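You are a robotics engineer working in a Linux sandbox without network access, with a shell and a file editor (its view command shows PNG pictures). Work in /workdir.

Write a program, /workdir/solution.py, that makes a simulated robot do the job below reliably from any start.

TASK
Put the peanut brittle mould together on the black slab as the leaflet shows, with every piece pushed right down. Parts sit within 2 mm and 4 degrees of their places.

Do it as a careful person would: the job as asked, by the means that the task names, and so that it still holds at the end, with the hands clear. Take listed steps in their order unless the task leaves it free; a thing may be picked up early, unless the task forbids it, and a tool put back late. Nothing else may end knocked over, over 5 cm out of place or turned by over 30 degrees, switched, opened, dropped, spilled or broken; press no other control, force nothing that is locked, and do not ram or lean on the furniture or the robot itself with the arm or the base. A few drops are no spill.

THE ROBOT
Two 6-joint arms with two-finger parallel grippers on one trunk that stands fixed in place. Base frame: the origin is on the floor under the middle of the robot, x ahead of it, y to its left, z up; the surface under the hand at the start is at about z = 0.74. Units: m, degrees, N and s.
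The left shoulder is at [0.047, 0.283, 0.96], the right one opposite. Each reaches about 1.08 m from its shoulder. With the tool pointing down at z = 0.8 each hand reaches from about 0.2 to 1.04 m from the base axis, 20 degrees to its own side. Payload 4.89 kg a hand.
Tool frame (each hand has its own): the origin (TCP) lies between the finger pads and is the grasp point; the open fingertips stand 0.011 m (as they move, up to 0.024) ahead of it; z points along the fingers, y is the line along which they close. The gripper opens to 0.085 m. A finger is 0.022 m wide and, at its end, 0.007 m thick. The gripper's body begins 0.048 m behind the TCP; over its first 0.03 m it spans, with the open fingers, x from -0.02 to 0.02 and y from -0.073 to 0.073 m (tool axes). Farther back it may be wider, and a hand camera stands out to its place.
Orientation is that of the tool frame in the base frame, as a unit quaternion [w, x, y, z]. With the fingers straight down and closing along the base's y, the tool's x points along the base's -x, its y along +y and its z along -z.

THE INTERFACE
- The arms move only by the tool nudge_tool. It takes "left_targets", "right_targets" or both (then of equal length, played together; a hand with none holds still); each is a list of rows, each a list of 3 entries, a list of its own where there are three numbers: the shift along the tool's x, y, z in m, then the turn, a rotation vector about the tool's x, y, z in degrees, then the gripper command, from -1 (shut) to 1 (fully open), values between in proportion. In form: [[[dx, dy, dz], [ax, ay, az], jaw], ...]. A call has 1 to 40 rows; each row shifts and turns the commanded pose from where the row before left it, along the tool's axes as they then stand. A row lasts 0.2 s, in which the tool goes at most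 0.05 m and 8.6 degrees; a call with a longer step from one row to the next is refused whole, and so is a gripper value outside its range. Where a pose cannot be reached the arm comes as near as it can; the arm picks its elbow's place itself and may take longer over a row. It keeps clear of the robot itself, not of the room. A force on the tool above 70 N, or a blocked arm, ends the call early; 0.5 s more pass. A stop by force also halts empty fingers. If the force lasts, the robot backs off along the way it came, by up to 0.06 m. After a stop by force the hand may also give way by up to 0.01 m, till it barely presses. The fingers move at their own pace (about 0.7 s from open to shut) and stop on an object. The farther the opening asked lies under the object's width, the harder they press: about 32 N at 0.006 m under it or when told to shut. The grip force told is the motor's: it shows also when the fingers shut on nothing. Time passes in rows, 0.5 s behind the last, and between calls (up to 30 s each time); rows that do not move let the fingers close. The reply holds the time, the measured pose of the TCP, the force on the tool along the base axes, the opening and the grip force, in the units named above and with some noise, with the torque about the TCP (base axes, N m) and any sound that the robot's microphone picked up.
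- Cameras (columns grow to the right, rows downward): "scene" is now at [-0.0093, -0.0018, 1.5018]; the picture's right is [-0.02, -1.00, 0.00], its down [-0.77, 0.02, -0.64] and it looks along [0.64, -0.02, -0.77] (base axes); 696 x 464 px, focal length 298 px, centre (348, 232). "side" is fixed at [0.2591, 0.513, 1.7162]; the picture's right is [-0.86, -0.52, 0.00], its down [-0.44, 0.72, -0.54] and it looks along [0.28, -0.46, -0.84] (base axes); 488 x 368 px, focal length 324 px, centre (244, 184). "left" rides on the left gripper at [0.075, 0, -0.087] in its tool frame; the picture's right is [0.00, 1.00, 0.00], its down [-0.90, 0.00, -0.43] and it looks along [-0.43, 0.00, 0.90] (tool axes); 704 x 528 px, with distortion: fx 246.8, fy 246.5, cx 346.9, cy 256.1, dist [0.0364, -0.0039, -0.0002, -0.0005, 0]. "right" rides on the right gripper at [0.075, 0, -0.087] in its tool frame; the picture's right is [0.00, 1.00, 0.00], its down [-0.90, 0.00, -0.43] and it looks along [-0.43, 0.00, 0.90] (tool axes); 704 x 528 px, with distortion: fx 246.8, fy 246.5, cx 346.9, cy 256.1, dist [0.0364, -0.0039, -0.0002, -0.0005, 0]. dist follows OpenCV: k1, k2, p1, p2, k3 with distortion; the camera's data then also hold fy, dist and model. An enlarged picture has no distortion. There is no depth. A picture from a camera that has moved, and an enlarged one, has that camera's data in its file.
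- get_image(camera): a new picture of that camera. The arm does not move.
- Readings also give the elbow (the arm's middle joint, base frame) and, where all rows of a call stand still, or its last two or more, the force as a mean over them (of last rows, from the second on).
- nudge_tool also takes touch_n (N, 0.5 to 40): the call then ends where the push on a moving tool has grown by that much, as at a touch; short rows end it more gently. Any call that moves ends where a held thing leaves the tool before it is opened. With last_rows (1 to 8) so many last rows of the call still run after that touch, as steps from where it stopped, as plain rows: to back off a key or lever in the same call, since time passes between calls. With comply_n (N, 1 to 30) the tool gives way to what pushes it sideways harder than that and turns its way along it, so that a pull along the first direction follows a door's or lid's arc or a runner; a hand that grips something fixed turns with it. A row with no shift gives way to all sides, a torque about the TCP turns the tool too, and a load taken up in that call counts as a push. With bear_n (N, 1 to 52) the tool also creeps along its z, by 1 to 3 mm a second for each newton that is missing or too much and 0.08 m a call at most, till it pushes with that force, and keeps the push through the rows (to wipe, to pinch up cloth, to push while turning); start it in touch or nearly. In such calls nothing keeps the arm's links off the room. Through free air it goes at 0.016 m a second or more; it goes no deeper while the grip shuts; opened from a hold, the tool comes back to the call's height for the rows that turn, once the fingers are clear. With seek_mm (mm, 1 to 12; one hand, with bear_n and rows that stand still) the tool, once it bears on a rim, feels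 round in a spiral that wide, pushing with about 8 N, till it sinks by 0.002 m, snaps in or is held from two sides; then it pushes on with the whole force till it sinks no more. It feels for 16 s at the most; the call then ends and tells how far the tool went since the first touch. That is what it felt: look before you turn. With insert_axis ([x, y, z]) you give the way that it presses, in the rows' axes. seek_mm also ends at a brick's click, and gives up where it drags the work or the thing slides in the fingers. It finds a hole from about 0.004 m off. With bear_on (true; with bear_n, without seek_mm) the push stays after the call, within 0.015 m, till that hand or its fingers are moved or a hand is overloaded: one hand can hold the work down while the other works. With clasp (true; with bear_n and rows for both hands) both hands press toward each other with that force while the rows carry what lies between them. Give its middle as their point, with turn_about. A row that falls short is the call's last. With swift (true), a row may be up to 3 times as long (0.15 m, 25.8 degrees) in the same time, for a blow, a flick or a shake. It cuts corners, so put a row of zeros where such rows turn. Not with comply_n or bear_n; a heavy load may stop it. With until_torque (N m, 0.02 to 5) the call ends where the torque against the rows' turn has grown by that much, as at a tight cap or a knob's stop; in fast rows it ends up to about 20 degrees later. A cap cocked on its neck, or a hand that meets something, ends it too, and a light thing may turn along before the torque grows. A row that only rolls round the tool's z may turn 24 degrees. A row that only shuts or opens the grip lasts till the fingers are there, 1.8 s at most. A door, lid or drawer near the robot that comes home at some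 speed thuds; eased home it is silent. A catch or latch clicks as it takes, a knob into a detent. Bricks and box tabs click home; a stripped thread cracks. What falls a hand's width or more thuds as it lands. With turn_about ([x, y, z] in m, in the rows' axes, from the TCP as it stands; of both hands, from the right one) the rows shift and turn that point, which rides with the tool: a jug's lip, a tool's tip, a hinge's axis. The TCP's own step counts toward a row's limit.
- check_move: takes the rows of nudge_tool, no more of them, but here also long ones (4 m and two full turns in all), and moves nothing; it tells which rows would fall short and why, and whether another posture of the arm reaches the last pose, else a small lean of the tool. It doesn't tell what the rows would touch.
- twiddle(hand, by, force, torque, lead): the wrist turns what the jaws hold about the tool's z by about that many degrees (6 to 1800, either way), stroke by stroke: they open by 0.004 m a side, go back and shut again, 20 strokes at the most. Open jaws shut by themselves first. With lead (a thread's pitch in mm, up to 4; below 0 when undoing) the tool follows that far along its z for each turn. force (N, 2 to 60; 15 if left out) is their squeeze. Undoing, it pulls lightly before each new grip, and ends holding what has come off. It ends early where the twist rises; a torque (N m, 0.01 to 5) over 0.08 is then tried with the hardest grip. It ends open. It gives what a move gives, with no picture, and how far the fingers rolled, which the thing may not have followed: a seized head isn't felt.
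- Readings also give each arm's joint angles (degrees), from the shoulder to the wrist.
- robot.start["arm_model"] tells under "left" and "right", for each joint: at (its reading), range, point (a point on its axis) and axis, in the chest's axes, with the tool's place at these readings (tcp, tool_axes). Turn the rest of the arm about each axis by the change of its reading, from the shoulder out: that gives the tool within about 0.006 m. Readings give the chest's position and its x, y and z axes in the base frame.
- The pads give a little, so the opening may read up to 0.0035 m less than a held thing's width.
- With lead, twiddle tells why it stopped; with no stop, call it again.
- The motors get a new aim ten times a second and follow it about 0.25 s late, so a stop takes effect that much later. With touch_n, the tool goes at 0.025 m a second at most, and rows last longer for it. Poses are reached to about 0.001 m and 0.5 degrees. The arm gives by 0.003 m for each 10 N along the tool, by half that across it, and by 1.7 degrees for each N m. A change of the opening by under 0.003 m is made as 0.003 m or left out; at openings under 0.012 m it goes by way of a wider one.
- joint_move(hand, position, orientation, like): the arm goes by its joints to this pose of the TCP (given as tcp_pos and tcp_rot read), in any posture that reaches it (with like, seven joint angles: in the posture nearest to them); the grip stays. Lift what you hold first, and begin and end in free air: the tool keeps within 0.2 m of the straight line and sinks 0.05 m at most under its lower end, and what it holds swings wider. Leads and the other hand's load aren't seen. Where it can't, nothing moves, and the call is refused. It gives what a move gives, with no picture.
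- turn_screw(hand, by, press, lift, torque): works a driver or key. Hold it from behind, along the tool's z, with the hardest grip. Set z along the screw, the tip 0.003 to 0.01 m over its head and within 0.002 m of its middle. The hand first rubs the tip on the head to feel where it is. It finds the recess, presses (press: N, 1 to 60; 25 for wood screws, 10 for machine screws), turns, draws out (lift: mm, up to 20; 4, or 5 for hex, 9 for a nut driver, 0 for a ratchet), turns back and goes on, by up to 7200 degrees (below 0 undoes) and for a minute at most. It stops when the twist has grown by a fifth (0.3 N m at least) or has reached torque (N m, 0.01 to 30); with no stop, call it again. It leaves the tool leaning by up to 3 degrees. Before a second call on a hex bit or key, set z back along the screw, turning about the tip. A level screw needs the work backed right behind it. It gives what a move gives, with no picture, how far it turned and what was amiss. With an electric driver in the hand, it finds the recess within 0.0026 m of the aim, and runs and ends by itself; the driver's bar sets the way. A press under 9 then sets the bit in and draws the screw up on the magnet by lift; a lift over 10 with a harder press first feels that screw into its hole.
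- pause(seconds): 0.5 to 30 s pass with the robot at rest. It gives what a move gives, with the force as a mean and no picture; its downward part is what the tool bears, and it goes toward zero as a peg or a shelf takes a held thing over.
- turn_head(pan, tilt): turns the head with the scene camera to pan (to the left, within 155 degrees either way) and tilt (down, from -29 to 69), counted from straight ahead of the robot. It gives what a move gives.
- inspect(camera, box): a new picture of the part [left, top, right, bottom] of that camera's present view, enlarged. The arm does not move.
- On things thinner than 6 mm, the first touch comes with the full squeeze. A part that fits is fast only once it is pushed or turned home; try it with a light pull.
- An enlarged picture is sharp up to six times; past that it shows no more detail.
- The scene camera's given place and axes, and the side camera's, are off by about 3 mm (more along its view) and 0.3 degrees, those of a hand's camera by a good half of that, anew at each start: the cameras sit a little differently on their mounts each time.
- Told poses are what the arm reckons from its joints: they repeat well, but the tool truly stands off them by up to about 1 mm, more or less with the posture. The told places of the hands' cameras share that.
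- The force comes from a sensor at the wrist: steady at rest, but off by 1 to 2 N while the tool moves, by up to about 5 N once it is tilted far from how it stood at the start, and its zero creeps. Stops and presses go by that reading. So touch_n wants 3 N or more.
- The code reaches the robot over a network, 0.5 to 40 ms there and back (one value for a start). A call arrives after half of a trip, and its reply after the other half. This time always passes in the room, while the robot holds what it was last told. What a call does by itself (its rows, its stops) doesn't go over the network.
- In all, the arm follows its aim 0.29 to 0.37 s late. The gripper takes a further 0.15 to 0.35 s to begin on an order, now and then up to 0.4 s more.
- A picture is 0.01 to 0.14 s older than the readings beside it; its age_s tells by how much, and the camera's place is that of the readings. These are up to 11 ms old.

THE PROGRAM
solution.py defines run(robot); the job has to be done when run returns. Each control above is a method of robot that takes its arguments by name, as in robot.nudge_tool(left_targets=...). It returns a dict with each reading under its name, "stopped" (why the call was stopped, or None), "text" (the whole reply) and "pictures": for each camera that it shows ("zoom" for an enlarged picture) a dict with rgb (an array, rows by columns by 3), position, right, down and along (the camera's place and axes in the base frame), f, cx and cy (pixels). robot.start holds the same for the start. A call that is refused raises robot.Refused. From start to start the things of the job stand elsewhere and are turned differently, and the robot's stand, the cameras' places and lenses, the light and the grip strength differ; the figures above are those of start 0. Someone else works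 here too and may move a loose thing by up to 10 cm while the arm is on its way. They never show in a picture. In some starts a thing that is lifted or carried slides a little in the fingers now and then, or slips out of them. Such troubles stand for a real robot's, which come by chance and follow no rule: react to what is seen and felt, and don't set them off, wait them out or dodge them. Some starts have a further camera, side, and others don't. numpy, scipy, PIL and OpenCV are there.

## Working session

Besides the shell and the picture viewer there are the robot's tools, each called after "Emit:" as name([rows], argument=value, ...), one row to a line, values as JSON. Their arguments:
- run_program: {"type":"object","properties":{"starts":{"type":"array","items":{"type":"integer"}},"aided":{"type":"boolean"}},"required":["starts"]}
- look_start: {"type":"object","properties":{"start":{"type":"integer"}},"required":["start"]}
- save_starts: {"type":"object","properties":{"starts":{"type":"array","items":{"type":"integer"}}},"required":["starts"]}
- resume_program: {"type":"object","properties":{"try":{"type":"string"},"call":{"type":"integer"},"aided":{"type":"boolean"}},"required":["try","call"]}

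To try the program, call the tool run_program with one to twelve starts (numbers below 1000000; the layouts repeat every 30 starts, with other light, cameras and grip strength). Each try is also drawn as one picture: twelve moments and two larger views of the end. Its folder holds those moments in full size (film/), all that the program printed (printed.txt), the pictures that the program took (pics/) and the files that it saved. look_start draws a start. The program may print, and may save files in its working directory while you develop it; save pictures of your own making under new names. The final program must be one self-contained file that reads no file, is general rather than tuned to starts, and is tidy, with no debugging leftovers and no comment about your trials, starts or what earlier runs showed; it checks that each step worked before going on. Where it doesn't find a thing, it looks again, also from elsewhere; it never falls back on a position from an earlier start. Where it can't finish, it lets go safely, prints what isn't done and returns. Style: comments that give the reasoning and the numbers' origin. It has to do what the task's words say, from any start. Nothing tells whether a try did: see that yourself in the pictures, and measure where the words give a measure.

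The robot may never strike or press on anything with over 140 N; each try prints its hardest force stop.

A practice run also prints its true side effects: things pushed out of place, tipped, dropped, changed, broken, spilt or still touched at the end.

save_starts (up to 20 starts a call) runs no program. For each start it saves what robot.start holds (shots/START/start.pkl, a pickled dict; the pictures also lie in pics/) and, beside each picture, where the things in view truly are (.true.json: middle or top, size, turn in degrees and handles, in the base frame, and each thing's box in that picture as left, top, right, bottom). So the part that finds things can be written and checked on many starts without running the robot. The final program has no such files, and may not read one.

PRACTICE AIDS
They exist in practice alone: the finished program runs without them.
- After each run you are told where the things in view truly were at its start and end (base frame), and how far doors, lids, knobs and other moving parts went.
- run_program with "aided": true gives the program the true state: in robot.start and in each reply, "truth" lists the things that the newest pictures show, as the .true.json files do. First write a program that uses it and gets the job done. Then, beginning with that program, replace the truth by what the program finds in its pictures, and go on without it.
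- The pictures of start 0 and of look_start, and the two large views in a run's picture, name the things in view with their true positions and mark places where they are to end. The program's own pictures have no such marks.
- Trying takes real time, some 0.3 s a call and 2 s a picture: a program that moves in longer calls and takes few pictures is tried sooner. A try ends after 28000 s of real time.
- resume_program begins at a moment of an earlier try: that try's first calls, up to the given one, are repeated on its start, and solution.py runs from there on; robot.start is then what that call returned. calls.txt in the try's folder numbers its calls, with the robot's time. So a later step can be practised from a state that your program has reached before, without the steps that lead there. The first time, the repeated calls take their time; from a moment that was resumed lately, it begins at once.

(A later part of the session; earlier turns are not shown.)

```bash
cd /workdir; cat runs/031_start1/log.txt | grep -v "shut\|line up\|in hand" | cut -c1-210
```

```text
[1] camera left [ 0.8 -0.1  0. ] [0.88 0.81]
[2] camera right [-1.2 -0.1  3.9] [0.88 0.88]
[5] slab slab          [561.9  97.9 749. ] yaw  -93.58 pitch -0.00 roll  -0.00 [0.79 0.46]
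[7] room 0.213 0.582
[10] slab slab          [563.5  95.1 749. ] yaw  -93.73 pitch  0.00 roll  -0.00 [0.9  0.79]
[16] board rail board    [ 574.7 -216.6  745. ] yaw   -4.93 pitch  0.00 roll  -0.00 [0.32 0.34]
[16] board divider board [ 588.9 -227.9  745. ] yaw  -94.91 pitch -0.00 roll   0.00 [0.72 0.71]
[16]    found end wall      [ 641.9 -392.   763.1] yaw   84.48 pitch  7.23 roll  -0.46 8.8
[16]    found end wall      [ 574.2 -428.7  746.1] yaw   46.53 pitch  0.53 roll  89.71 7.9
[16]    found short divider [ 585.9 -263.8  765.1] yaw   -4.88 pitch  0.18 roll   0.22 6.7
[16]    found short divider [ 592.3 -186.2  764.7] yaw   -4.84 pitch  0.26 roll   0.66 6.2
[16]    found short divider [ 589.4 -224.6  764.8] yaw   -4.83 pitch  0.09 roll   2.38 6.0
[16]    found short divider [ 595.8 -147.   764.5] yaw   -4.78 pitch  0.06 roll   2.67 5.9
[16]    found short divider [ 599.  -108.8  764.7] yaw   -4.75 pitch -0.07 roll   0.77 5.1
[23] board rail board    [605.6 377.5 745. ] yaw  -90.84 pitch -0.00 roll   0.00 [0.76 0.84]
[23]    found rail          [606.1 395.3 763. ] yaw   -0.86 pitch -0.11 roll  -1.10 10.6
[23]    found rail          [606.8 447.4 763.1] yaw  179.19 pitch  0.00 roll  -0.51 10.2
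[23]    found long divider  [604.9 303.5 763.4] yaw   -0.90 pitch -0.11 roll  -0.81 8.3
[23]    found long divider  [605.6 347.2 762.9] yaw   -1.02 pitch -0.51 roll  -1.00 7.0
[23] choose left rail          [606.1 395.3 763. ] yaw   -0.86 pitch -0.11 roll  -1.10 cost 23.4 hold [ 0.  0. 19.] [ 0.  0. -1.] 0.036
[25]    measure [25] rail          [605.9 395.2 763. ] yaw   -0.83 pitch -0.24 roll  -1.16 moved [-0.2 -0.1  0. ] [0.69 0.52 0.95]
[27]    measure [27] rail          [606.  395.  762.7] yaw   -0.82 pitch -0.10 roll  -1.19 moved [ 0.2 -0.2 -0.3] [0.74 0.48 0.95]
[36]    down to 12.8 [ 0.3  0.1 -1. ] [ 0.14 -0.32] [ 0.01 -0.01 -0.06]
[37]    pushed to 0.3 [0.8 1.4 8. ] [-0.2 -0.4]
[41]    pressed: proud -1.13 [ 0.5 -0.1  0.1]
[44] mould [0.88 0.84] r(0.8 0.2|0.72)
[44]    TRUE [0.562, 0.095] r0(1 -1 0 t0)
[44] choose left rail          [606.8 447.4 763.1] yaw  179.19 pitch  0.00 roll  -0.51 cost 23.9 hold [ 0.  0. 19.] [ 0.  0. -1.] 0.036
[46]    measure [46] rail          [606.8 447.5 762.5] yaw  179.22 pitch  0.07 roll  -0.55 moved [-0.  -0.  -0.7] [0.68 0.51 0.95]
[48]    measure [48] rail          [606.7 447.3 762.6] yaw  179.23 pitch -0.01 roll  -0.55 moved [0.1 0.2 0.1] [0.68 0.49 0.95]
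[57]    down to 13.1 [-0.6 -2.1  0.1] [-0.1  0.6] [-0.    0.37 -0.04]
[58]    pushed to -1.4 [-1.1 -3.6  4.3] [0.15 0.49]
[62]    pressed: proud -1.21 [-0.2  0.   1.8]
[65] mould [0.86 0.82] r(0.6 0.2|0.71) r(0.4 0.0|0.79)
[65]    TRUE [0.562, 0.095] r0(1 -1 0 t0) r1(-1 -0 0 t0)
[65] choose right end wall      [ 641.9 -392.   763.1] yaw   84.48 pitch  7.23 roll  -0.46 cost 25.5 hold [ 0.  0. 19.] [ 0.  0. -1.] 0.026
[68]    measure [68] end wall      [ 641.  -392.2  760.4] yaw   84.25 pitch  8.08 roll  -0.50 moved [-0.7  0.8 -2.6] [0.78 0.75 0.95]
[70]    measure [70] end wall      [ 640.9 -392.5  760.6] yaw   84.25 pitch  7.82 roll  -0.52 moved [-0.3  0.1  0.2] [0.77 0.6  0.95]
[80]    down to 25.4 [-1.8  1.3  3.2] [ 0.67 -0.29] [ 0.03  0.07 -0.  ]
[81]    pushed to 1.4 [-2.4 -2.6 14.2] [ 0.75 -0.25]
[85]    pressed: proud -0.51 [0.2 0.4 2. ]
[88] mould [0.86 0.83] r(0.7 0.1|0.71) r(0.9 0.1|0.81) e(0.3 0.1|0.74)
[88]    TRUE [0.562, 0.095] r0(0 0 0 t0) r1(-0 -1 0 t0) e2(0 -0 0 t0)
[88] choose right end wall      [ 574.2 -428.7  746.1] yaw   46.53 pitch  0.53 roll  89.71 cost 31.0 hold [-46.  21.   0.] [ 0. -1.  0.] 0.044
[90]    measure [90] end wall      [ 573.2 -428.8  744.5] yaw   46.46 pitch  0.62 roll  89.73 moved [-0.7 -1.6 -0.6] [0.83 0.74 0.95]
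[92]    measure [92] end wall      [ 572.9 -429.   744.4] yaw   46.48 pitch  0.65 roll  89.74 moved [-0.4 -0.1 -0. ] [0.83 0.74 0.95]
[96] hand over right [0. 1. 0.] -0.046 yaws 180 0
[99]    measure [99] end wall      [432.5  94.  836.7] yaw -178.90 pitch -1.89 roll  45.00 moved [-1.3 -0.2 -1.5] [0.7  0.65 0.93]
[101]    measure [101] end wall      [432.6  94.3 836.8] yaw -179.01 pitch -1.77 roll  45.00 moved [-0.  -0.1  0.2] [0.67 0.52 0.92]
[113]    down to 24.8 [-0.4  0.4  0.1] [-0.25 -0.5 ] [-0.26 -0.43 -0.07]
[114]    pushed to 1.6 [-1.6  4.2 11. ] [-0.12 -0.7 ]
[118]    pressed: proud 0.45 [0.3 0.4 0.2]
[121] mould [0.85 0.83] r(0.7 0.2|0.63) r(0.4 0.0|0.58) e(0.6 0.1|0.68) e(0.9 0.1|0.77)
[121]    TRUE [0.562, 0.095] r0(0 0 0 t1) r1(-0 -0 1 t3) e2(0 0 0 t0) e3(-0 -0 1 t1)
[121] choose left long divider  [604.9 303.5 763.4] yaw   -0.90 pitch -0.11 roll  -0.81 cost 22.5 hold [-27.   0.  19.] [ 0.  0. -1.] 0.019
[123]    measure [123] long divider  [603.  303.4 763.5] yaw   -0.86 pitch -0.16 roll  -0.17 moved [-1.9 -0.   0.1] [0.74 0.52 0.95]
[125]    measure [125] long divider  [602.6 303.5 763.6] yaw   -0.84 pitch -0.24 roll   0.12 moved [-0.4  0.   0. ] [0.74 0.54 0.95]
[135]    down to 10.9 [0.3 0.1 1. ] [-0.33 -0.1 ] [-0.26  0.16  0.12]
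[136]    pushed to 0.1 [-2.5 -1.8  9.8] [-0.33 -0.08]
[140]    pressed: proud -0.79 [ 0.2 -0.3  1. ]
[143] mould [0.86 0.83] r(0.8 0.2|0.69) r(0.5 0.0|0.57) e(0.8 0.1|0.51) e(0.5 0.1|0.63) l(0.6 0.1|0.55)
[143]    TRUE [0.562, 0.095] r0(1 0 0 t0) r1(-1 -0 1 t4) e2(0 0 0 t2) e3(-0 -0 0 t1) l4(-0 -0 0 t0)
[143] choose left long divider  [605.6 347.2 762.9] yaw   -1.02 pitch -0.51 roll  -1.00 cost 22.9 hold [-27.   0.  19.] [ 0.  0. -1.] 0.019
[145]    measure [145] long divider  [604.3 348.  762.5] yaw   -0.83 pitch  0.38 roll  -0.52 moved [-1.3  0.8 -0.4] [0.74 0.56 0.95]
[147]    measure [147] long divider  [604.4 347.8 762.5] yaw   -0.77 pitch  0.34 roll  -0.04 moved [ 0.2 -0.2 -0. ] [0.77 0.67 0.93]
[156]    down to 8.0 [-0.5  0.5  1.1] [ 0.14 -0.19] [ 0.06 -0.08 -0.24]
[157]    pushed to -0.7 [-0.6  0.8  9.2] [ 0.31 -0.3 ]
[161]    pressed: proud -0.8 [-0.2 -0.4  1.7]
[164] mould [0.86 0.81] r(0.7 0.2|0.68) r(0.4 0.0|0.57) e(0.9 0.1|0.53) e(0.5 0.2|0.63) l(0.6 0.1|0.58) l(0.2 0.1|0.71)
[164]    TRUE [0.562, 0.095] r0(1 0 0 t0) r1(-0 -0 1 t4) e2(0 0 0 t2) e3(-0 -0 0 t1) l4(-0 -0 0 t0) l5(-1 -0 0 t0)
[164] choose right short divider [ 599.  -108.8  764.7] yaw   -4.75 pitch -0.07 roll   0.77 cost 22.5 hold [ 0.  0. 19.] [ 0.  0. -1.] 0.019
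[167]    measure [167] short divider [ 598.5 -108.7  763.7] yaw   -4.90 pitch  0.26 roll   0.77 moved [-0.5  0.1 -0.9] [0.86 0.41 0.95]
[169]    measure [169] short divider [ 598.6 -108.9  763.7] yaw   -4.95 pitch  0.22 roll   0.55 moved [ 0.1 -0.2 -0. ] [0.83 0.55 0.95]
[179]    down to 25.9 [-0.1 -1.1 -0.1] [0.04 0.84] [-0.05 -0.28  0.14]
[182]    down to 26.0 [ 0.5 -0.5  1.3] [-0.37  0.67] [ 0.07 -0.16  0.03]
[186]    down to 24.4 [ 0.3  1.7 -1.3] [ 0.47 -0.28] [-0.17 -0.27  0.14]
[187]    pushed to 0.9 [-1.3  0.7  8.3] [ 0.46 -0.06]
[191]    pressed: proud -0.48 [0.3 1.1 3.5]
[194] mould [0.88 0.81] r(0.6 0.1|0.65) r(0.3 0.1|0.63) e(0.4 0.1|0.67) e(0.5 0.1|0.64) l(0.5 0.1|0.67) l(0.4 0.1|0.77) s(0.3 0.1|0.74)
[194]    TRUE [0.562, 0.095] r0(0 0 0 t0) r1(-0 -0 1 t4) e2(0 -0 0 t1) e3(-0 -0 0 t1) l4(-0 -0 0 t0) l5(0 -0 0 t0) s6(-0 0 0 t0)
[194] choose right short divider [ 595.8 -147.   764.5] yaw   -4.78 pitch  0.06 roll   2.67 cost 22.8 hold [ 0.  0. 19.] [ 0.  0. -1.] 0.019
[196]    measure [196] short divider [ 595.1 -146.8  763.5] yaw   -4.93 pitch  0.28 roll   2.67 moved [-0.8  0.  -1. ] [0.88 0.48 0.95]
[198]    measure [198] short divider [ 595.2 -146.9  763.5] yaw   -4.96 pitch  0.26 roll   2.56 moved [ 0.2 -0.  -0. ] [0.78 0.49 0.95]
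[207]    down to 29.4 [-0.3  0.9  1.2] [0.08 0.35] [ 0.01 -0.44 -0.15]
[210]    down to 30.1 [0.1 0.6 1.7] [-0.39  0.88] [ 0.13 -0.21 -0.15]
[213]    down to 29.6 [0.  1.5 2.8] [-0.19 -0.64] [ 0.01 -0.21 -0.03]
[216]    down to 26.7 [3.3 0.8 2.6] [ 0.85 -0.31] [-0.11 -0.43 -0.15]
[218]    hemmed in (5, 0) [ 2.25 -0.2 ]
[219]    down to 26.0 [3.7 1.  1.1] [ 1.16 -0.13] [-0.23 -0.54 -0.03]
[221]    hemmed in (-2.5, 0) [ 0.65 -0.19]
[223]    down to 26.0 [ 0.5  1.  -1.1] [0.47 0.02] [-0.1  -0.09 -0.03]
[225]    hemmed in (-5, 0) [0.66 0.01]
[227]    down to 26.2 [ 0.1  0.9 -0.8] [0.48 0.22] [-0.09  0.03 -0.03]
[231]    down to 26.0 [-2.6 -3.2 -0.8] [0.6  0.51] [ 0.25  0.13 -0.03]
[231] TROUBLE the short divider does not go in
[235]    set down [-0.   0.  -3.6]
[239] slab slab          [562.4  97.5 749. ] yaw  -93.53 pitch -0.00 roll  -0.00 [0.83 0.48]
[245] mould [0.86 0.64] r(0.7 0.2|0.62) r(0.9 0.2|0.50) e(0.7 0.2|0.71) e(0.4 0.2|0.61) l(0.7 0.2|0.52) l(0.4 0.2|0.58) s(0.5 0.2|0.57)
[245]    TRUE [0.562, 0.095] r0(0 0 0 t0) r1(-0 -0 1 t4) e2(0 0 0 t1) e3(-0 -0 0 t1) l4(1 0 0 t0) l5(0 -0 0 t0) s6(-0 1 0 t0)
[251]    down to 30.6 [0.6 0.3 1.3] [-0.01 -0.24] [-0.09 -0.13  0.12]
[254]    down to 30.4 [0.  0.1 0.9] [-0.52  1.2 ] [ 0.37  0.08 -0.11]
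[257]    down to 30.5 [0.6 0.7 0.8] [-0.46 -1.01] [-0.08  0.1   0.47]
[260]    down to 28.9 [0.1 0.4 1.2] [ 2.61 -0.  ] [-0.08  0.1  -0.11]
[263]    down to 27.4 [ 0.1 -0.2  0.3] [3.74 0.33] [ 0.02 -0.13 -0.11]
[265]    hemmed in (-2.5, 0) [3.32 0.06]
[266]    down to 27.7 [-1.  -0.2  1.6] [3.45 0.45] [0.03 0.21 0.01]
[268]    hemmed in (-5, 0) [2.93 0.18]
[269]    down to 27.9 [-0.7 -0.1  0.9] [3.43 0.15] [0.03 0.1  0.01]
[271]    hemmed in (0, 0) [ 2.81 -0.01]
[272]    down to 27.9 [-0.9  0.9  1. ] [3.14 0.37] [0.03 0.21 0.01]
[272] TROUBLE the short divider does not go in
[276]    set down [-0.  -0.  -3.1]
[280] slab slab          [562.4  97.6 749. ] yaw  -93.57 pitch -0.00 roll  -0.00 [0.83 0.5 ]
[286] mould [0.86 0.76] r(0.5 0.1|0.68) r(0.6 0.2|0.49) e(0.5 0.2|0.63) e(1.0 0.2|0.70) l(0.5 0.1|0.56) l(0.2 0.2|0.63) s(0.3 0.2|0.57)
[286]    TRUE [0.562, 0.095] r0(0 0 0 t0) r1(-0 -0 1 t4) e2(0 0 0 t0) e3(-0 -0 0 t1) l4(1 0 0 t0) l5(0 -0 0 t0) s6(-0 1 0 t0)
[292]    down to 27.1 [0.5 0.4 1.4] [ 0.18 -0.16] [ 0.1 -0.3  0.1]
[295]    down to 27.2 [-0.1 -0.3  1.1] [0.24 0.84] [ 0.12  0.15 -0.24]
[298]    down to 25.5 [0.5 1.  1.7] [-0.93 -0.49] [-0.24 -0.18 -0.01]
[302]    down to 25.4 [ 3.  -0.1  2.7] [ 0.58 -0.29] [-0.23  0.05  0.1 ]
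[306]    down to 24.3 [6.6 0.4 0.7] [ 4.69 -0.56] [-0.21  0.62  0.1 ]
[307]    pushed to 1.4 [ 4.5 -1.7 11.9] [5.13 0.17]
[311]    pressed: proud -0.66 [0.6 0.9 2.7]
[314] mould [0.88 0.86] r(0.7 0.1|0.70) r(0.5 0.0|0.62) e(0.6 0.1|0.72) e(0.3 0.1|0.63) l(0.7 0.1|0.67) l(0.4 0.1|0.77) s(0.4 0.1|0.74) s(0.2 0.1|0.80)
[314]    TRUE [0.562, 0.095] r0(0 0 0 t0) r1(-0 -0 1 t4) e2(0 0 0 t0) e3(-0 -0 0 t1) l4(1 0 0 t0) l5(0 -0 0 t0) s6(-0 0 0 t0) s7(-0 1 0 t0)
[314] choose right short divider [ 592.3 -186.2  764.7] yaw   -4.84 pitch  0.26 roll   0.66 cost 23.2 hold [ 0.  0. 19.] [ 0.  0. -1.] 0.019
[316]    measure [316] short divider [ 591.8 -185.4  765.3] yaw   -4.96 pitch  0.80 roll   0.58 moved [-0.6  0.8  0.6] [0.88 0.49 0.95]
[318]    measure [318] short divider [ 592.1 -185.5  765.4] yaw   -4.93 pitch  0.81 roll   0.45 moved [ 0.4 -0.   0.1] [0.83 0.59 0.95]
[327]    down to 30.9 [1.3 0.9 1.6] [0.22 0.5 ] [ 0.39 -0.2  -0.22]
[330]    down to 31.4 [-0.2 -0.2  0.7] [0.07 1.31] [ 0.51 -0.2  -0.1 ]
[333]    down to 30.8 [0.1 0.7 1.1] [ 0.36 -0.41] [ 0.17 -0.19  0.13]
[336]    down to 27.0 [0.7 0.  1.7] [0.93 0.16] [ 0.17 -0.19  0.02]
[338]    hemmed in (5, 0) [ 2.1  -0.12]
[339]    down to 26.4 [2.8 0.1 1.5] [1.23 0.14] [ 0.04 -0.53  0.02]
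[344]    down to 26.5 [ 2.9  0.2 -2.6] [0.83 0.17] [0.06 0.16 0.02]
[346]    hemmed in (-5, 0) [0.53 0.28]
[348]    down to 26.7 [-0.1  0.4 -1.2] [0.53 0.18] [0.32 0.95 0.01]
[352]    down to 26.5 [-2.8  2.8 -2.5] [0.52 0.08] [0.09 1.07 0.02]
[352] TROUBLE the short divider does not go in
[356]    set down [-0.   0.  -4.6]
[360] slab slab          [562.2  97.3 749. ] yaw  -93.63 pitch -0.00 roll  -0.00 [0.82 0.5 ]
[366] mould [0.89 0.69] r(0.7 0.2|0.58) r(1.1 0.2|0.45) e(0.8 0.2|0.69) e(1.2 0.2|0.62) l(1.0 0.2|0.53) l(0.5 0.2|0.64) s(0.5 0.2|0.61) s(0.4 0.2|0.65)
[366]    TRUE [0.562, 0.095] r0(0 0 0 t0) r1(-0 -0 1 t4) e2(0 0 0 t0) e3(-0 -0 0 t2) l4(1 0 0 t1) l5(0 -0 0 t0) s6(-0 1 0 t0) s7(-0 1 0 t0)
[373]    down to 25.0 [0.7 0.2 2. ] [0.05 0.01] [ 0.01  0.17 -0.26]
[374]    pushed to 0.8 [-3.1 -2.3 10.5] [ 0.22 -0.05]
[378]    pressed: proud -0.61 [0.1 0.4 1.2]
[381] mould [0.88 0.84] r(0.6 0.1|0.70) r(0.4 0.1|0.64) e(0.5 0.1|0.74) e(0.5 0.1|0.60) l(0.8 0.1|0.68) l(0.5 0.1|0.75) s(0.4 0.1|0.73) s(0.3 0.1|0.80) s(0.2 0.1|0.74)
[381]    TRUE [0.562, 0.095] r0(0 0 0 t0) r1(-0 -0 1 t4) e2(0 0 0 t0) e3(-0 -0 0 t2) l4(1 0 0 t1) l5(0 -0 0 t0) s6(-0 0 0 t0) s7(-0 1 0 t0) s8(0 -0 0 t0)
[381] choose right short divider [ 589.4 -224.6  764.8] yaw   -4.83 pitch  0.09 roll   2.38 cost 23.6 hold [ 0.  0. 19.] [ 0.  0. -1.] 0.019
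[383]    measure [383] short divider [ 588.2 -224.3  763.8] yaw   -4.98 pitch  0.28 roll   2.38 moved [-1.2  0.2 -0.9] [0.85 0.43 0.95]
[385]    measure [385] short divider [ 588.4 -224.1  763.8] yaw   -4.97 pitch  0.25 roll   2.26 moved [ 0.2  0.2 -0.1] [0.8  0.6  0.95]
[394]    down to 26.2 [ 0.7 -0.3  1.4] [0.41 0.32] [ 0.03 -0.04 -0.  ]
[398]    down to 25.8 [ 1.1  0.  -1.2] [0.31 0.33] [0.15 0.19 0.11]
[402]    down to 25.5 [0.1 0.3 0.7] [ 0.45 -0.48] [ 0.03 -0.15  0.22]
[406]    down to 25.7 [ 3.6 -0.4  1.8] [ 1.29 -0.03] [ 0.03 -0.27  0.22]
[409]    down to 26.0 [ 1.4 -0.1  0. ] [ 5.39 -0.2 ] [0.15 0.07 0.11]
[411]    hemmed in (-2.5, 0) [-0.01 -0.05]
[413]    down to 24.9 [ 0.8  0.  -0.3] [ 0.38 -0.08] [ 0.14 -0.39  0.22]
[414]    pushed to 0.2 [-5.4 -1.5  8.1] [0.57 0.09]
[418]    pressed: proud -0.44 [0.2 1.1 2.2]
[421] mould [0.87 0.84] r(0.7 0.1|0.69) r(0.4 0.1|0.63) e(0.4 0.1|0.73) e(0.4 0.1|0.60) l(0.8 0.1|0.68) l(0.4 0.1|0.76) s(0.3 0.1|0.74) s(0.2 0.1|0.78) s(0.4 0.1|0.72) s(0.3 0.1|0.84)
[421]    TRUE [0.562, 0.095] r0(0 0 0 t0) r1(-0 -0 1 t4) e2(0 0 0 t0) e3(-0 -0 0 t2) l4(1 0 0 t1) l5(0 -0 0 t0) s6(-0 0 0 t0) s7(-0 1 0 t0) s8(0 -0 0 t0) s9(0 0 0 t0)
[421] choose right short divider [ 585.9 -263.8  765.1] yaw   -4.88 pitch  0.18 roll   0.22 cost 24.0 hold [ 0.  0. 19.] [ 0.  0. -1.] 0.019
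[423]    measure [423] short divider [ 585.  -263.2  763.8] yaw   -5.02 pitch  0.37 roll   0.15 moved [-1.   0.5 -1.3] [0.88 0.58 0.95]
[425]    measure [425] short divider [ 585.1 -263.3  763.9] yaw   -4.97 pitch  0.36 roll  -0.03 moved [ 0.1 -0.1  0.1] [0.85 0.57 0.95]
[434]    down to 25.6 [0.6 0.2 0.7] [ 0.48 -0.1 ] [ 0.36 -0.05 -0.01]
[437]    down to 26.3 [-0.2 -2.8  1.7] [-0.07  0.64] [0.25 0.07 0.11]
[440]    down to 24.9 [ 0.4  1.  -0.6] [ 0.43 -1.09] [-0.1  -0.03  0.22]
[441]    pushed to 5.4 [-0.5  0.1 18.2] [-1.25 -0.69]
[445]    pressed: proud 17.24 [-0.6 -0.7  2.9]
[446]    pressed: proud -0.56 [-0.2  0.7  3.9]
[449] mould [0.88 0.85] r(0.8 0.1|0.68) r(0.4 0.0|0.64) e(0.5 0.1|0.73) e(0.4 0.1|0.60) l(0.9 0.1|0.71) l(0.8 0.1|0.77) s(0.3 0.1|0.73) s(0.3 0.1|0.80) s(0.4 0.1|0.72) s(0.4 0.1|0.79) s(0.5 0.1|0.85)
[449]    TRUE [0.562, 0.095] r0(0 0 0 t0) r1(-0 -0 1 t4) e2(0 0 0 t0) e3(-0 -0 0 t2) l4(-0 0 0 t1) l5(0 -0 0 t0) s6(-0 0 0 t0) s7(-0 1 0 t0) s8(0 -0 0 t0) s9(0 0 0 t0) s10(0 0 0 t0)
[451] slab slab          [564.   95.2 748.5] yaw  -93.66 pitch  0.01 roll  -0.09 [0.86 0.84]
[457] mould [0.82 0.73] r(0.6 0.0|0.71) r(0.6 0.3|0.56) e(0.4 0.3|0.74) e(0.4 0.3|0.62) l(0.8 0.1|0.66) l(0.7 0.2|0.71) s(0.4 0.3|0.73) s(0.5 0.3|0.69) s(0.4 0.3|0.70) s(0.4 0.3|0.81) s(0.5 0.3|0.73)
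[457]    TRUE [0.562, 0.095] r0(0 0 0 t0) r1(-0 -0 1 t4) e2(0 -0 0 t0) e3(-0 0 0 t2) l4(-0 0 0 t1) l5(0 -0 0 t0) s6(-0 0 0 t0) s7(-0 1 0 t0) s8(0 0 0 t0) s9(0 0 0 t0) s10(0 1 0 t0)
[458] real 1553 cpu 49 sim 849.5
```

View /workdir/runs/031_start1/film.png

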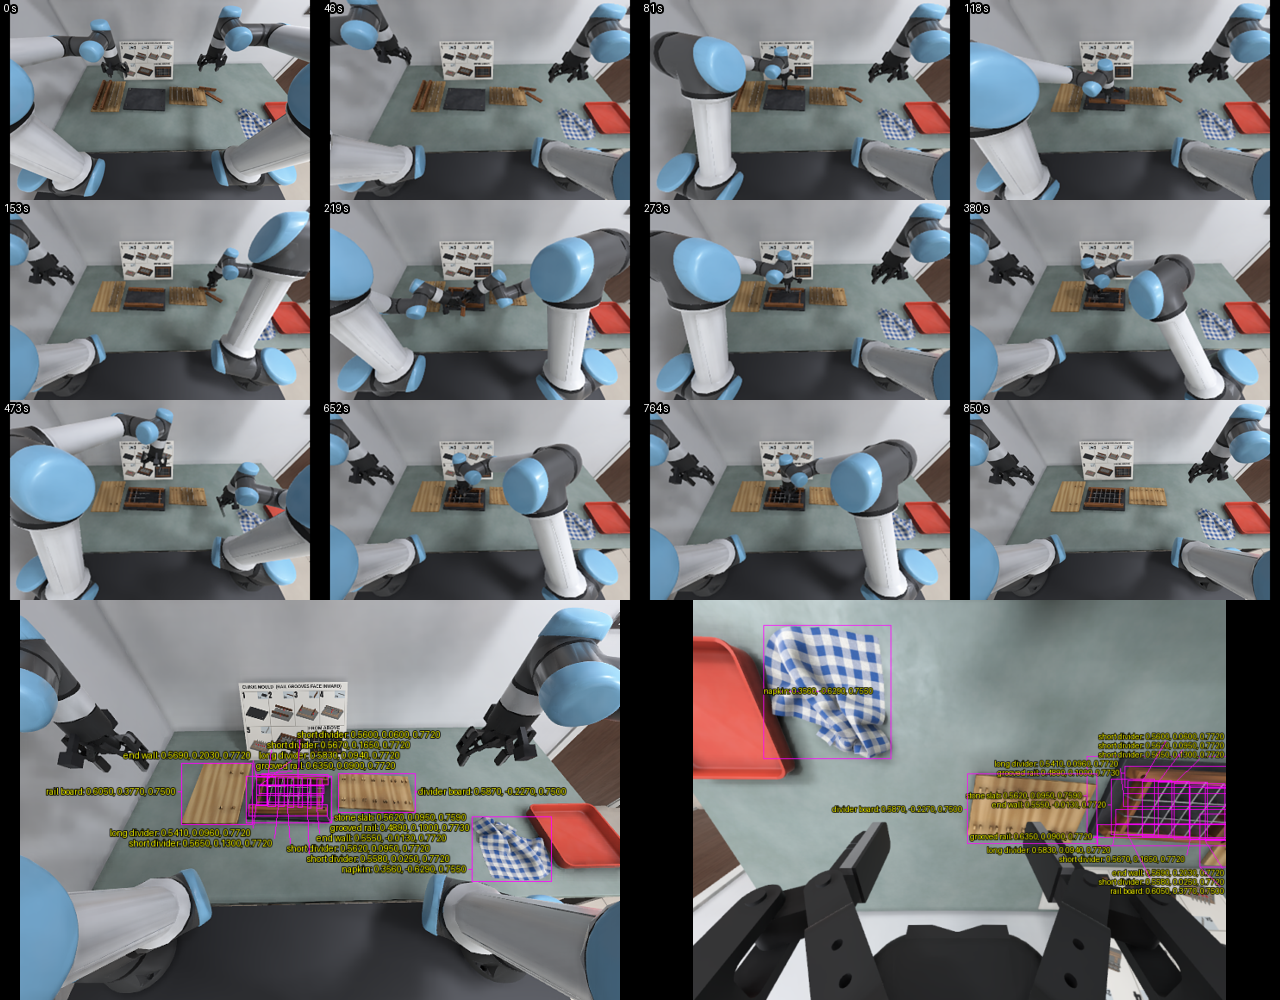

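```bash
cd /workdir; for r in 019 020 021 022 023 024 025; do echo == $r; cat runs/${r}_start0/log.txt | sed 's/\[0\.\([0-9]*\), 0\.[0-9]*, 0\.\([0-9]*\)\]/\1,\2/g; s/\[0\.\([0-9]*\), 0\.\([0-9]*\)\]/\1-\2/g' | cut -c1-170 | head -42; done
```

```text
== 019
[2] {'name': 'stone slab', 'centre': 604,759, 'size': 3,038, 'yaw': -88.0, 'tilt': 0, 'foot_top_z': 74-778}
[2] {'name': 'grooved rail', 'centre': 531,773, 'size': 276,028, 'yaw': 92.0, 'tilt': 4, 'foot_top_z': 758-787}
[2] {'name': 'grooved rail', 'centre': 677,772, 'size': 276,028, 'yaw': -88.0, 'tilt': 0, 'foot_top_z': 758-786}
[2] {'name': 'end wall', 'centre': 6,772, 'size': 137,028, 'yaw': 2.0, 'tilt': 0, 'foot_top_z': 758-787}
[2] {'name': 'end wall', 'centre': [0.609, -0.063, 0.772], 'size': 137,028, 'yaw': 2.0, 'tilt': 0, 'foot_top_z': 758-786}
[8] 0.06 -10 5 0.69 [-0.1  0.3  1.4]
[11] 0.06 10 5 0.01 [0.4 0.2 1.8]
[14] 0.106 3.5 30 0.19 [0.4 0.  1.9]
[17] -0.106 3.5 30 0.66 [-0.6 -0.8  3.4]
[20] 0.06 -10 5 0.39 [-0.3  0.3  1.4]
[23] 0.06 10 5 0.31 [ 0.4 -0.2  1.2]
[26] 0.06 -10 5 0.19 [0.  0.5 1. ]
[29] 0.06 10 5 0.07 [-0.5  0.1  0.7]
[32] 0.106 3.5 30 0.2 [-0.4 -0.2  4. ]
[35] -0.106 3.5 30 0.02 [ 1.2 -0.4  3.4]
[38] 0.06 -10 5 0.19 [ 0.3 -0.4  0.8]
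[41] 0.06 10 5 -0.03 [0.  0.  0.7]
[44] {'name': 'stone slab', 'centre': 604,759, 'size': 3,038, 'yaw': -88.0, 'tilt': 0, 'foot_top_z': 74-778}
[44] {'name': 'grooved rail', 'centre': 531,773, 'size': 276,028, 'yaw': 92.0, 'tilt': 4, 'foot_top_z': 758-787}
[44] {'name': 'grooved rail', 'centre': 677,772, 'size': 276,028, 'yaw': -88.0, 'tilt': 0, 'foot_top_z': 758-786}
[44] {'name': 'end wall', 'centre': 6,772, 'size': 137,028, 'yaw': 2.0, 'tilt': 0, 'foot_top_z': 758-787}
[44] {'name': 'end wall', 'centre': [0.609, -0.063, 0.772], 'size': 137,028, 'yaw': 2.0, 'tilt': 0, 'foot_top_z': 758-786}
[44] real 194 cpu 1 sim 451.4
== 020
[3] touch 0.61
[5]     [-1.94 -0.27  5.11] 0.21
[7]     [-4.94 -1.09 10.57] -0.39
[9]     [-10.34  -3.88  21.19] -1.09
[10] pressed groo 53,772 t0 758-786 | groo 677,772 t0 758-786 | end  599,777 t4 758-795 | end  [0.608, -0.063, 0.776] t4 758-795 |
[12] released groo 531,772 t2 758-787 | groo 677,772 t0 758-786 | end  6,775 t2 758-791 | end  [0.609, -0.063, 0.774] t2 758-791 |
[14] touch -0.03
[16]     [-1.88 -0.7   4.71] -0.43
[18]     [-5.24 -1.22 10.67] -1.03
[20]     [-9.62 -2.77 20.37] -2.73
[21] pressed groo 531,772 t0 758-786 | groo 677,772 t0 758-786 | end  599,777 t4 758-795 | end  [0.608, -0.063, 0.776] t4 758-795 |
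[23] released groo 531,772 t1 758-786 | groo 677,772 t0 758-786 | end  6,776 t3 758-793 | end  [0.609, -0.063, 0.775] t3 758-793 |
[25] touch -0.45
[27]     [-1.86 -0.04  4.15] -0.95
[29]     [-4.67 -1.69  9.67] -1.25
[31]     [-7.64 -2.14 11.77] -5.45
[32] pressed groo 531,772 t1 758-786 | groo 677,772 t0 758-786 | end  6,775 t3 758-793 | end  [0.608, -0.063, 0.775] t3 758-792 |
[34] released groo 531,773 t4 758-787 | groo 677,772 t0 758-786 | end  6,773 t0 758-787 | end  [0.609, -0.063, 0.772] t0 758-786 |
[37] side touch [ 0.1  14.64 32.55]
[39]     [ 2.64 -0.03  0.  ] [ 0.09 14.34 32.65]
[41]     [ 5.24  0.08 -0.59] [ 0.08 14.14 32.65]
[42] pushed groo 53,772 t0 758-786 | groo 677,772 t0 758-786 | end  599,777 t4 758-796 | end  [0.608, -0.063, 0.777] t4 758-795 |
[44] released groo 531,773 t4 758-787 | groo 677,772 t0 758-786 | end  6,772 t0 758-787 | end  [0.609, -0.063, 0.772] t0 758-786 |
[49] real 180 cpu 1 sim 426.6
== 021
[2]    line up: arm [-0.81 -0.55  0.01] [-0.04  0.05  0.07] met 0.69
[2]       in hand [-0.06 -0.13  0.59] [0.   0.1  0.01] [0.79 0.56]
[6] [  0.1   0.  -28.6] [ 0.11  0.02 -0.29] [0.04 0.05 0.01] groo 531,772 t0 758-786 | groo 676,772 t0 758-786 | end  599,801 t1 786-815 |
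[8] [ -0.    0.1 -26.6] [ 0.07  0.09 -0.05] [-0.01 -0.05  0.  ] groo 531,772 t0 758-786 | groo 676,772 t0 758-786 | end  6,798 t1 784-813 |
[10] [  0.1   0.  -25. ] [-0.4   0.17  1.69] [-0.03 -0.07  0.01] groo 531,772 t0 758-786 | groo 676,772 t0 758-786 | end  6,797 t0 783-811 |
[12] [  0.2   0.  -24.8] [-1.45 -0.58  5.92] [-0.07 -0.07  0.  ] groo 531,772 t0 758-786 | groo 676,772 t0 758-786 | end  599,797 t0 783-811 |
[14] [  0.4   0.1 -21.5] [-1.01 -0.47  3.59] [ 0.03 -0.02 -0.01] groo 531,772 t0 758-786 | groo 676,772 t1 758-786 | end  599,794 t0 78-808 |
[16] [  0.4   0.3 -20.8] [-2.15 -1.02  5.6 ] [ 0.   -0.14 -0.03] groo 531,772 t0 758-786 | groo 676,772 t1 758-787 | end  599,793 t1 778-808 |
[18] [  0.8   0.1 -19.2] [-3.07 -1.2   6.11] [-0.05 -0.1  -0.02] groo 531,772 t0 758-786 | groo 676,772 t3 758-787 | end  599,792 t2 775-808 |
[20] [ -0.    0.2 -16.3] [-0.72  0.04  4.64] [-0.04  0.25 -0.02] groo 531,772 t2 758-787 | groo 677,772 t0 758-786 | end  599,789 t1 774-804 |
[22] [ -0.1   0.  -14.6] [ 0.43 -0.76  6.04] [ 0.01  0.24 -0.01] groo 531,773 t3 758-787 | groo 677,772 t0 758-786 | end  6,787 t0 773-802 |
[24] [ -0.4   0.1 -13.7] [-0.53 -0.9   7.32] [-0.04  0.24  0.04] groo 531,773 t3 758-787 | groo 677,772 t0 758-786 | end  6,787 t1 772-802 |
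[26] [  0.8  -0.1 -10.8] [-0.32 -0.36  4.95] [ 0.03 -0.14  0.01] groo 53,772 t0 758-786 | groo 676,772 t2 758-787 | end  599,784 t2 768-8 |
[28] [ 0.8  0.1 -9.6] [-2.02 -1.14  7.  ] [ 0.05 -0.17  0.02] groo 53,772 t0 758-786 | groo 676,773 t3 758-787 | end  598,783 t3 766-8 |
[30] [ 0.8 -0.3 -9.1] [-4.92 -2.17 10.38] [ 0.01 -0.1   0.  ] groo 53,772 t0 758-786 | groo 676,773 t4 758-787 | end  598,782 t3 765-8 |
[32] [-0.3  0.  -4.4] [ 0.56 -0.67  5.56] [-0.12  0.27  0.01] groo 531,773 t3 758-787 | groo 677,772 t0 758-786 | end  6,778 t1 764-793 |
[34] [-0.3 -0.2 -3.9] [ 2.21 -0.88  7.22] [-0.02  0.26  0.02] groo 531,773 t4 758-787 | groo 677,772 t0 758-786 | end  6,778 t1 763-793 |
[36] bottom groo 531,772 t2 758-787 | groo 677,772 t0 758-786 | end  599,772 t0 758-786 |
[38] released groo 53,772 t2 758-787 | groo 677,772 t0 758-786 | end  599,772 t0 758-786 |
[41] touch 0.32
[44] [-0.2 -0.   0.1] [-1.38 -1.33  6.86] [0.03 0.25 0.02] groo 531,772 t2 758-787 | groo 677,772 t0 758-786 | end  599,772 t0 758-786 |
[47] [-0.1 -0.   0. ] [-1.38 -2.29 12.49] [-0.02  0.41  0.05] groo 531,772 t2 758-787 | groo 677,772 t0 758-786 | end  599,772 t0 758-786 |
[50] [ 0.   0.1 -0.1] [-3.11 -3.87 18.86] [-0.03  0.44  0.02] groo 531,772 t2 758-787 | groo 677,772 t0 758-786 | end  6,772 t0 758-786 |
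[53] [ 0.2  0.2 -0.1] [-3.97 -5.17 24.96] [-0.05  0.56  0.04] groo 531,772 t2 758-787 | groo 677,772 t0 758-786 | end  6,772 t0 758-786 |
[56] [ 0.3  0.3 -0.2] [-5.29 -6.44 31.  ] [-0.08  0.6   0.03] groo 531,772 t2 758-787 | groo 677,772 t0 758-786 | end  6,772 t0 758-786 |
[58] released groo 531,772 t2 758-787 | groo 677,772 t0 758-786 | end  6,772 t0 758-786 |
[60] touch -0.06
[63] [ 1.   0.1 -0.5] [ 0.62 -0.27  5.96] [-0.05  0.29  0.03] groo 531,772 t2 758-787 | groo 677,772 t0 758-786 | end  6,772 t0 758-786 |
[66] [ 0.7  0.  -0.9] [ 0.92 -1.24 11.74] [-0.04  0.35  0.07] groo 531,772 t2 758-787 | groo 677,772 t0 758-786 | end  6,772 t0 758-786 |
[69] [ 1.   0.1 -1.1] [-0.04 -1.37 16.21] [-0.06  0.56  0.07] groo 531,772 t2 758-787 | groo 677,772 t0 758-786 | end  6,772 t0 758-786 |
[72] [ 0.9  0.1 -1.2] [ 0.19 -2.48 21.86] [-0.06  0.69  0.08] groo 531,772 t2 758-787 | groo 677,772 t0 758-786 | end  6,772 t0 758-786 |
[75] [ 1.6  0.3 -1.4] [-1.45 -3.04 27.54] [-0.08  0.92  0.13] groo 531,772 t2 758-787 | groo 677,772 t0 758-786 | end  6,772 t0 758-786 |
[77] released groo 531,772 t2 758-787 | groo 676,772 t0 758-786 | end  599,772 t0 758-786 |
[77] real 146 cpu 1 sim 266.8
== 022
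[2]    line up: arm [-0.8  -0.55 -0.01] [-0.04  0.05  0.07] met 0.69
[2]       in hand [-0.05 -0.13  0.58] [0.   0.11 0.01] [0.79 0.56]
[6] in [  0.3  -0.1 -19. ] groo 531,772 t0 758-786 | groo 676,772 t1 758-786 | end  599,791 t0 777-806 |
[8] released groo 531,772 t0 758-786 | groo 676,772 t2 758-787 | end  599,79 t1 775-805 |
[12] touch [-0.4 -0.5 16.6] groo 53,772 t0 758-786 | groo 676,773 t4 758-787 | end  598,788 t3 771-805 |
[14] [-0.5 -0.4 16.4] [-0.78 -0.4   4.2 ] [-0.01  0.04  0.  ] groo 53,772 t0 758-786 | groo 676,773 t4 758-787 | end  598,788 t3 771-805 |
[16] [-0.5 -0.3 16.3] [-1.47 -0.96  6.55] [-0.02 -0.02  0.  ] groo 53,772 t0 758-786 | groo 676,773 t4 758-787 | end  598,788 t3 77-805 |
[18] [-0.5 -0.5 11.7] [-0.16  0.03  1.62] [-0.01  0.02  0.01] groo 531,773 t4 758-787 | groo 677,772 t0 758-786 | end  6,784 t1 768-799 |
[20] [-0.3 -0.5 11.4] [-0.34 -0.36  4.3 ] [-0.07  0.04  0.01] groo 531,773 t4 758-787 | groo 677,772 t0 758-786 | end  6,783 t1 768-799 |
[22] [-0.1 -0.4 11. ] [-0.72 -0.93  7.9 ] [-0.08  0.1   0.  ] groo 531,773 t4 758-788 | groo 677,772 t0 758-786 | end  6,783 t2 767-799 |
[24] [ 0.1 -0.3  4.6] [0.14 0.15 0.24] [0.01 0.03 0.01] groo 531,773 t4 758-787 | groo 677,772 t0 758-786 | end  6,774 t2 758-79 |
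[26] [ 0.1 -0.4  2.8] [-0.18  0.29  0.02] [ 0.   -0.04  0.01] groo 531,773 t4 758-787 | groo 677,772 t0 758-786 | end  6,774 t2 758-79 |
[28] [ 0.  -0.4  2.1] [-0.08  0.03  2.67] [-0.03 -0.01  0.01] groo 531,773 t4 758-787 | groo 677,772 t0 758-786 | end  6,774 t2 758-79 |
[30] [ 0.  -0.4  2.1] [-0.92 -0.69  6.39] [-0.09  0.08  0.02] groo 531,773 t4 758-787 | groo 677,772 t0 758-786 | end  6,774 t2 758-79 |
[31]       STOP t 230.3 stopped in row 3 (right hand): the force on the tool passed its limit at 70 N (the readings are from after the
[32] [ 0.  -0.5  0.1] [-2.97 -2.77 16.25] [ 0.05 -0.05  0.  ] groo 53,772 t0 758-786 | groo 677,772 t0 758-786 | end  599,772 t0 758-786 |
[34] released groo 53,772 t0 758-786 | groo 677,772 t0 758-786 | end  599,772 t0 758-786 |
[34] real 61 cpu 1 sim 232.1
== 023
[2]    line up: arm [-0.8  -0.55 -0.01] [-0.04  0.05  0.07] met 0.69
[2]       in hand [-0.05 -0.13  0.58] [0.   0.11 0.01] [0.79 0.56]
[6] in [  0.2  -0.6 -24.4] groo 531,772 t0 758-786 | groo 676,772 t0 758-786 | end  599,796 t0 782-811 |
[8] pushed [ 0.2 -0.2  1.3] [1.9 0.5 5.3] groo 531,772 t2 758-787 | groo 677,772 t0 758-786 | end  599,772 t0 758-787 |
[10] released groo 531,772 t2 758-787 | groo 677,772 t0 758-786 | end  599,772 t0 758-787 |
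[13]    pressed: proud 0.58 [-0.7  0.3  2.6]
[16]    pressed: proud 0.44 [-0.2  0.   2.1]
[19]    pressed: proud -0.12 [0.2 0.6 0.9]
[22]    pressed: proud -0.09 [-0.2  0.2  1.4]
[24] end groo 531,772 t2 758-787 | groo 677,772 t0 758-786 | end  599,772 t0 758-787 |
[24] real 52 cpu 0 sim 239.1
== 024
[2]    line up: arm [-0.8  -0.56 -0.  ] [-0.04  0.05  0.07] met 0.69
[2]       in hand [-0.05 -0.13  0.58] [0.   0.11 0.01] [0.79 0.56]
[6] in [  0.7  -0.2 -10.9] groo 53,772 t0 758-786 | groo 676,773 t3 758-787 | end  598,784 t2 767-801 |
[8] in [  0.8  -0.2 -10.6] groo 53,772 t0 758-786 | groo 676,773 t4 758-787 | end  598,784 t3 766-801 |
[10] in [  0.7  -0.2 -10.5] groo 53,772 t0 758-786 | groo 676,773 t4 758-787 | end  598,783 t3 766-801 |
[12] in [  0.7  -0.2 -10.4] groo 53,772 t0 758-786 | groo 676,773 t4 758-787 | end  598,783 t3 766-801 |
[14] in [  0.7  -0.2 -10.4] groo 53,772 t0 758-786 | groo 676,773 t4 758-787 | end  598,783 t3 766-801 |
[16] in [ 0.6 -0.2 -9.6] groo 53,772 t1 758-787 | groo 677,772 t0 758-786 | end  599,783 t2 766-799 |
[18] in [-0.5 -0.3 -4.7] groo 531,773 t3 758-787 | groo 677,772 t0 758-786 | end  6,778 t0 764-792 |
[20] in [ 0.2  0.1 -0.4] groo 53,772 t0 758-786 | groo 676,772 t3 758-787 | end  599,774 t2 758-791 |
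[22] released groo 53,772 t0 758-786 | groo 676,772 t3 758-787 | end  599,774 t2 758-791 |
[26] touch gap 0.0449 tilt 1.5 [-0.5  0.5  1.8] groo 531,772 t2 758-787 | groo 677,772 t0 758-786 | end  599,772 t0 758-786 |
[28] [-0.4  0.2 -0. ] F out 0.3 side -0.0 z 1.9  T -0.06 lean 1.5 gap 0.0449 groo 531,772 t2 758-787 | groo 677,772 t0 758-786 | end  599,772 t0 758-786 |
[30] [ 1.1  0.4 -1. ] F out -1.5 side -1.0 z 7.9  T -0.17 lean 1.1 gap 0.0456 groo 531,772 t2 758-787 | groo 677,772 t0 758-786 | end  599,772 t0 758-786 |
[32] [ 2.1  0.7 -1.4] F out -0.6 side -0.3 z 18.1  T 0.01 lean 1.3 gap 0.0468 groo 531,772 t2 758-787 | groo 677,772 t0 758-786 | end  599,772 t0 758-786 |
[34] [ 2.9  0.1 -1.7] F out 0.9 side -1.1 z 27.2  T 0.38 lean 1.4 gap 0.048 groo 53,772 t0 758-786 | groo 677,772 t0 758-786 | end  599,772 t0 758-786 |
[36] [ 4.4  0.8 -2.7] F out 1.4 side -1.2 z 34.2  T 0.57 lean 2.1 gap 0.0497 groo 53,772 t0 758-786 | groo 676,772 t0 758-786 | end  599,772 t0 758-786 |
[38] released groo 53,772 t0 758-786 | groo 676,772 t0 758-786 | end  599,772 t0 758-786 |
[38] real 79 cpu 1 sim 241.9
== 025
[2]    line up: arm [-0.76 -0.63 -0.06] [-0.04  0.06  0.07] met 0.69
[2]       in hand [-0.05 -0.12  0.5 ] [0.   0.11 0.02] [0.79 0.56]
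[6] in [  0.    0.1 -25.2] groo 531,772 t0 758-786 | groo 676,772 t0 758-786 | end  599,797 t0 783-812 |
[8] pushed [0.7 0.2 1.4] [-1.7 -1.7  8. ] groo 53,772 t0 758-786 | groo 676,772 t1 758-786 | end  599,772 t0 758-786 |
[10] released groo 53,772 t0 758-786 | groo 676,772 t1 758-786 | end  599,772 t0 758-786 |
[14] touch along 0 [ 0.6 -0.3 -0. ] groo 53,772 t0 758-786 | groo 676,772 t1 758-786 | end  599,772 t0 758-786 |
[16] [ 0.7 -0.2 -0.1] F out 0.6 side -0.9 z 6.0  T 0.12 gap 0.0 groo 53,772 t0 758-786 | groo 676,772 t1 758-786 | end  599,772 t0 758-786 |
[18] [ 0.7 -0.2 -0.2] F out 1.9 side -2.1 z 12.0  T 0.21 gap 0.0 groo 53,772 t0 758-786 | groo 676,772 t1 758-786 | end  599,772 t0 758-786 |
[20] [ 0.7 -0.2 -0.2] F out 3.9 side -3.6 z 19.7  T 0.28 gap 0.0 groo 53,772 t0 758-786 | groo 676,772 t1 758-786 | end  599,772 t0 758-786 |
[22] [ 0.7 -0.1 -0.2] F out 5.3 side -4.8 z 25.8  T 0.32 gap 0.0 groo 53,772 t0 758-786 | groo 676,772 t1 758-786 | end  599,772 t0 758-786 |
[24] [ 0.7 -0.1 -0.3] F out 7.5 side -6.7 z 35.2  T 0.38 gap 0.0 groo 53,772 t0 758-786 | groo 676,772 t1 758-786 | end  599,772 t0 758-786 |
[26] [ 0.8 -0.1 -0.3] F out 9.0 side -8.0 z 41.4  T 0.45 gap 0.0 groo 53,772 t0 758-786 | groo 676,772 t1 758-786 | end  599,772 t0 758-786 |
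[28] released groo 53,772 t0 758-786 | groo 676,772 t1 758-786 | end  599,772 t0 758-786 |
[31] touch along -0.045 [-0.1  0.1  0.1] groo 53,772 t0 758-786 | groo 676,772 t1 758-786 | end  599,772 t0 758-786 |
[33] [-0.1  0.1 -0.1] F out 1.3 side -1.1 z 6.6  T 0.00 gap 0.0 groo 53,772 t0 758-786 | groo 676,772 t1 758-786 | end  599,772 t0 758-786 |
[35] [-0.1  0.2 -0.1] F out 2.8 side -2.5 z 12.9  T 0.04 gap 0.0 groo 53,772 t0 758-786 | groo 676,772 t1 758-786 | end  599,772 t0 758-786 |
[37] [-0.1  0.2 -0.1] F out 4.2 side -3.8 z 19.1  T 0.13 gap 0.0 groo 53,772 t0 758-786 | groo 676,772 t1 758-786 | end  599,772 t0 758-786 |
[39] [-0.1  0.2 -0.2] F out 6.1 side -5.6 z 27.2  T 0.14 gap 0.0 groo 53,772 t0 758-786 | groo 676,772 t1 758-786 | end  599,772 t0 758-786 |
[41] [ 0.2  0.6 -0.3] F out 7.6 side -6.6 z 34.9  T 0.25 gap 0.0 groo 53,772 t0 758-786 | groo 676,772 t1 758-786 | end  599,772 t0 758-786 |
[43] [ 0.3  0.7 -0.4] F out 6.6 side -5.8 z 42.4  T 0.26 gap 0.0 groo 53,772 t0 758-786 | groo 676,772 t1 758-786 | end  599,772 t0 758-786 |
[45] released groo 53,772 t0 758-786 | groo 676,772 t1 758-786 | end  599,772 t0 758-786 |
[48] touch along 0.045 [1.  0.4 0.1] groo 53,772 t0 758-786 | groo 676,772 t1 758-786 | end  599,772 t0 758-786 |
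[50] [1.1 0.4 0. ] F out 0.6 side -0.4 z 5.8  T 0.17 gap 0.0 groo 53,772 t0 758-786 | groo 676,772 t1 758-786 | end  599,772 t0 758-786 |
[52] [1.1 0.4 0. ] F out 2.0 side -1.5 z 11.6  T 0.22 gap 0.0 groo 53,772 t0 758-786 | groo 676,772 t1 758-786 | end  599,772 t0 758-786 |
[54] [ 1.1  0.5 -0.1] F out 3.6 side -2.8 z 19.2  T 0.29 gap 0.0 groo 53,772 t0 758-786 | groo 676,772 t1 758-786 | end  599,772 t0 758-786 |
[56] [ 1.1  0.7 -0.1] F out 1.9 side -1.0 z 25.6  T 0.26 gap 0.0 groo 53,772 t0 758-786 | groo 676,772 t1 758-786 | end  599,772 t0 758-786 |
[58] [ 1.2  0.7 -0.1] F out 3.7 side -2.5 z 33.1  T 0.33 gap 0.0 groo 53,772 t0 758-786 | groo 676,772 t1 758-786 | end  599,772 t0 758-786 |
[60] [ 1.2  0.8 -0.2] F out 5.6 side -3.8 z 40.7  T 0.38 gap 0.0 groo 53,772 t0 758-786 | groo 676,772 t1 758-786 | end  599,772 t0 758-786 |
[62] released groo 53,772 t0 758-786 | groo 676,772 t1 758-786 | end  599,772 t0 758-786 |
[62] real 113 cpu 1 sim 266.3
```

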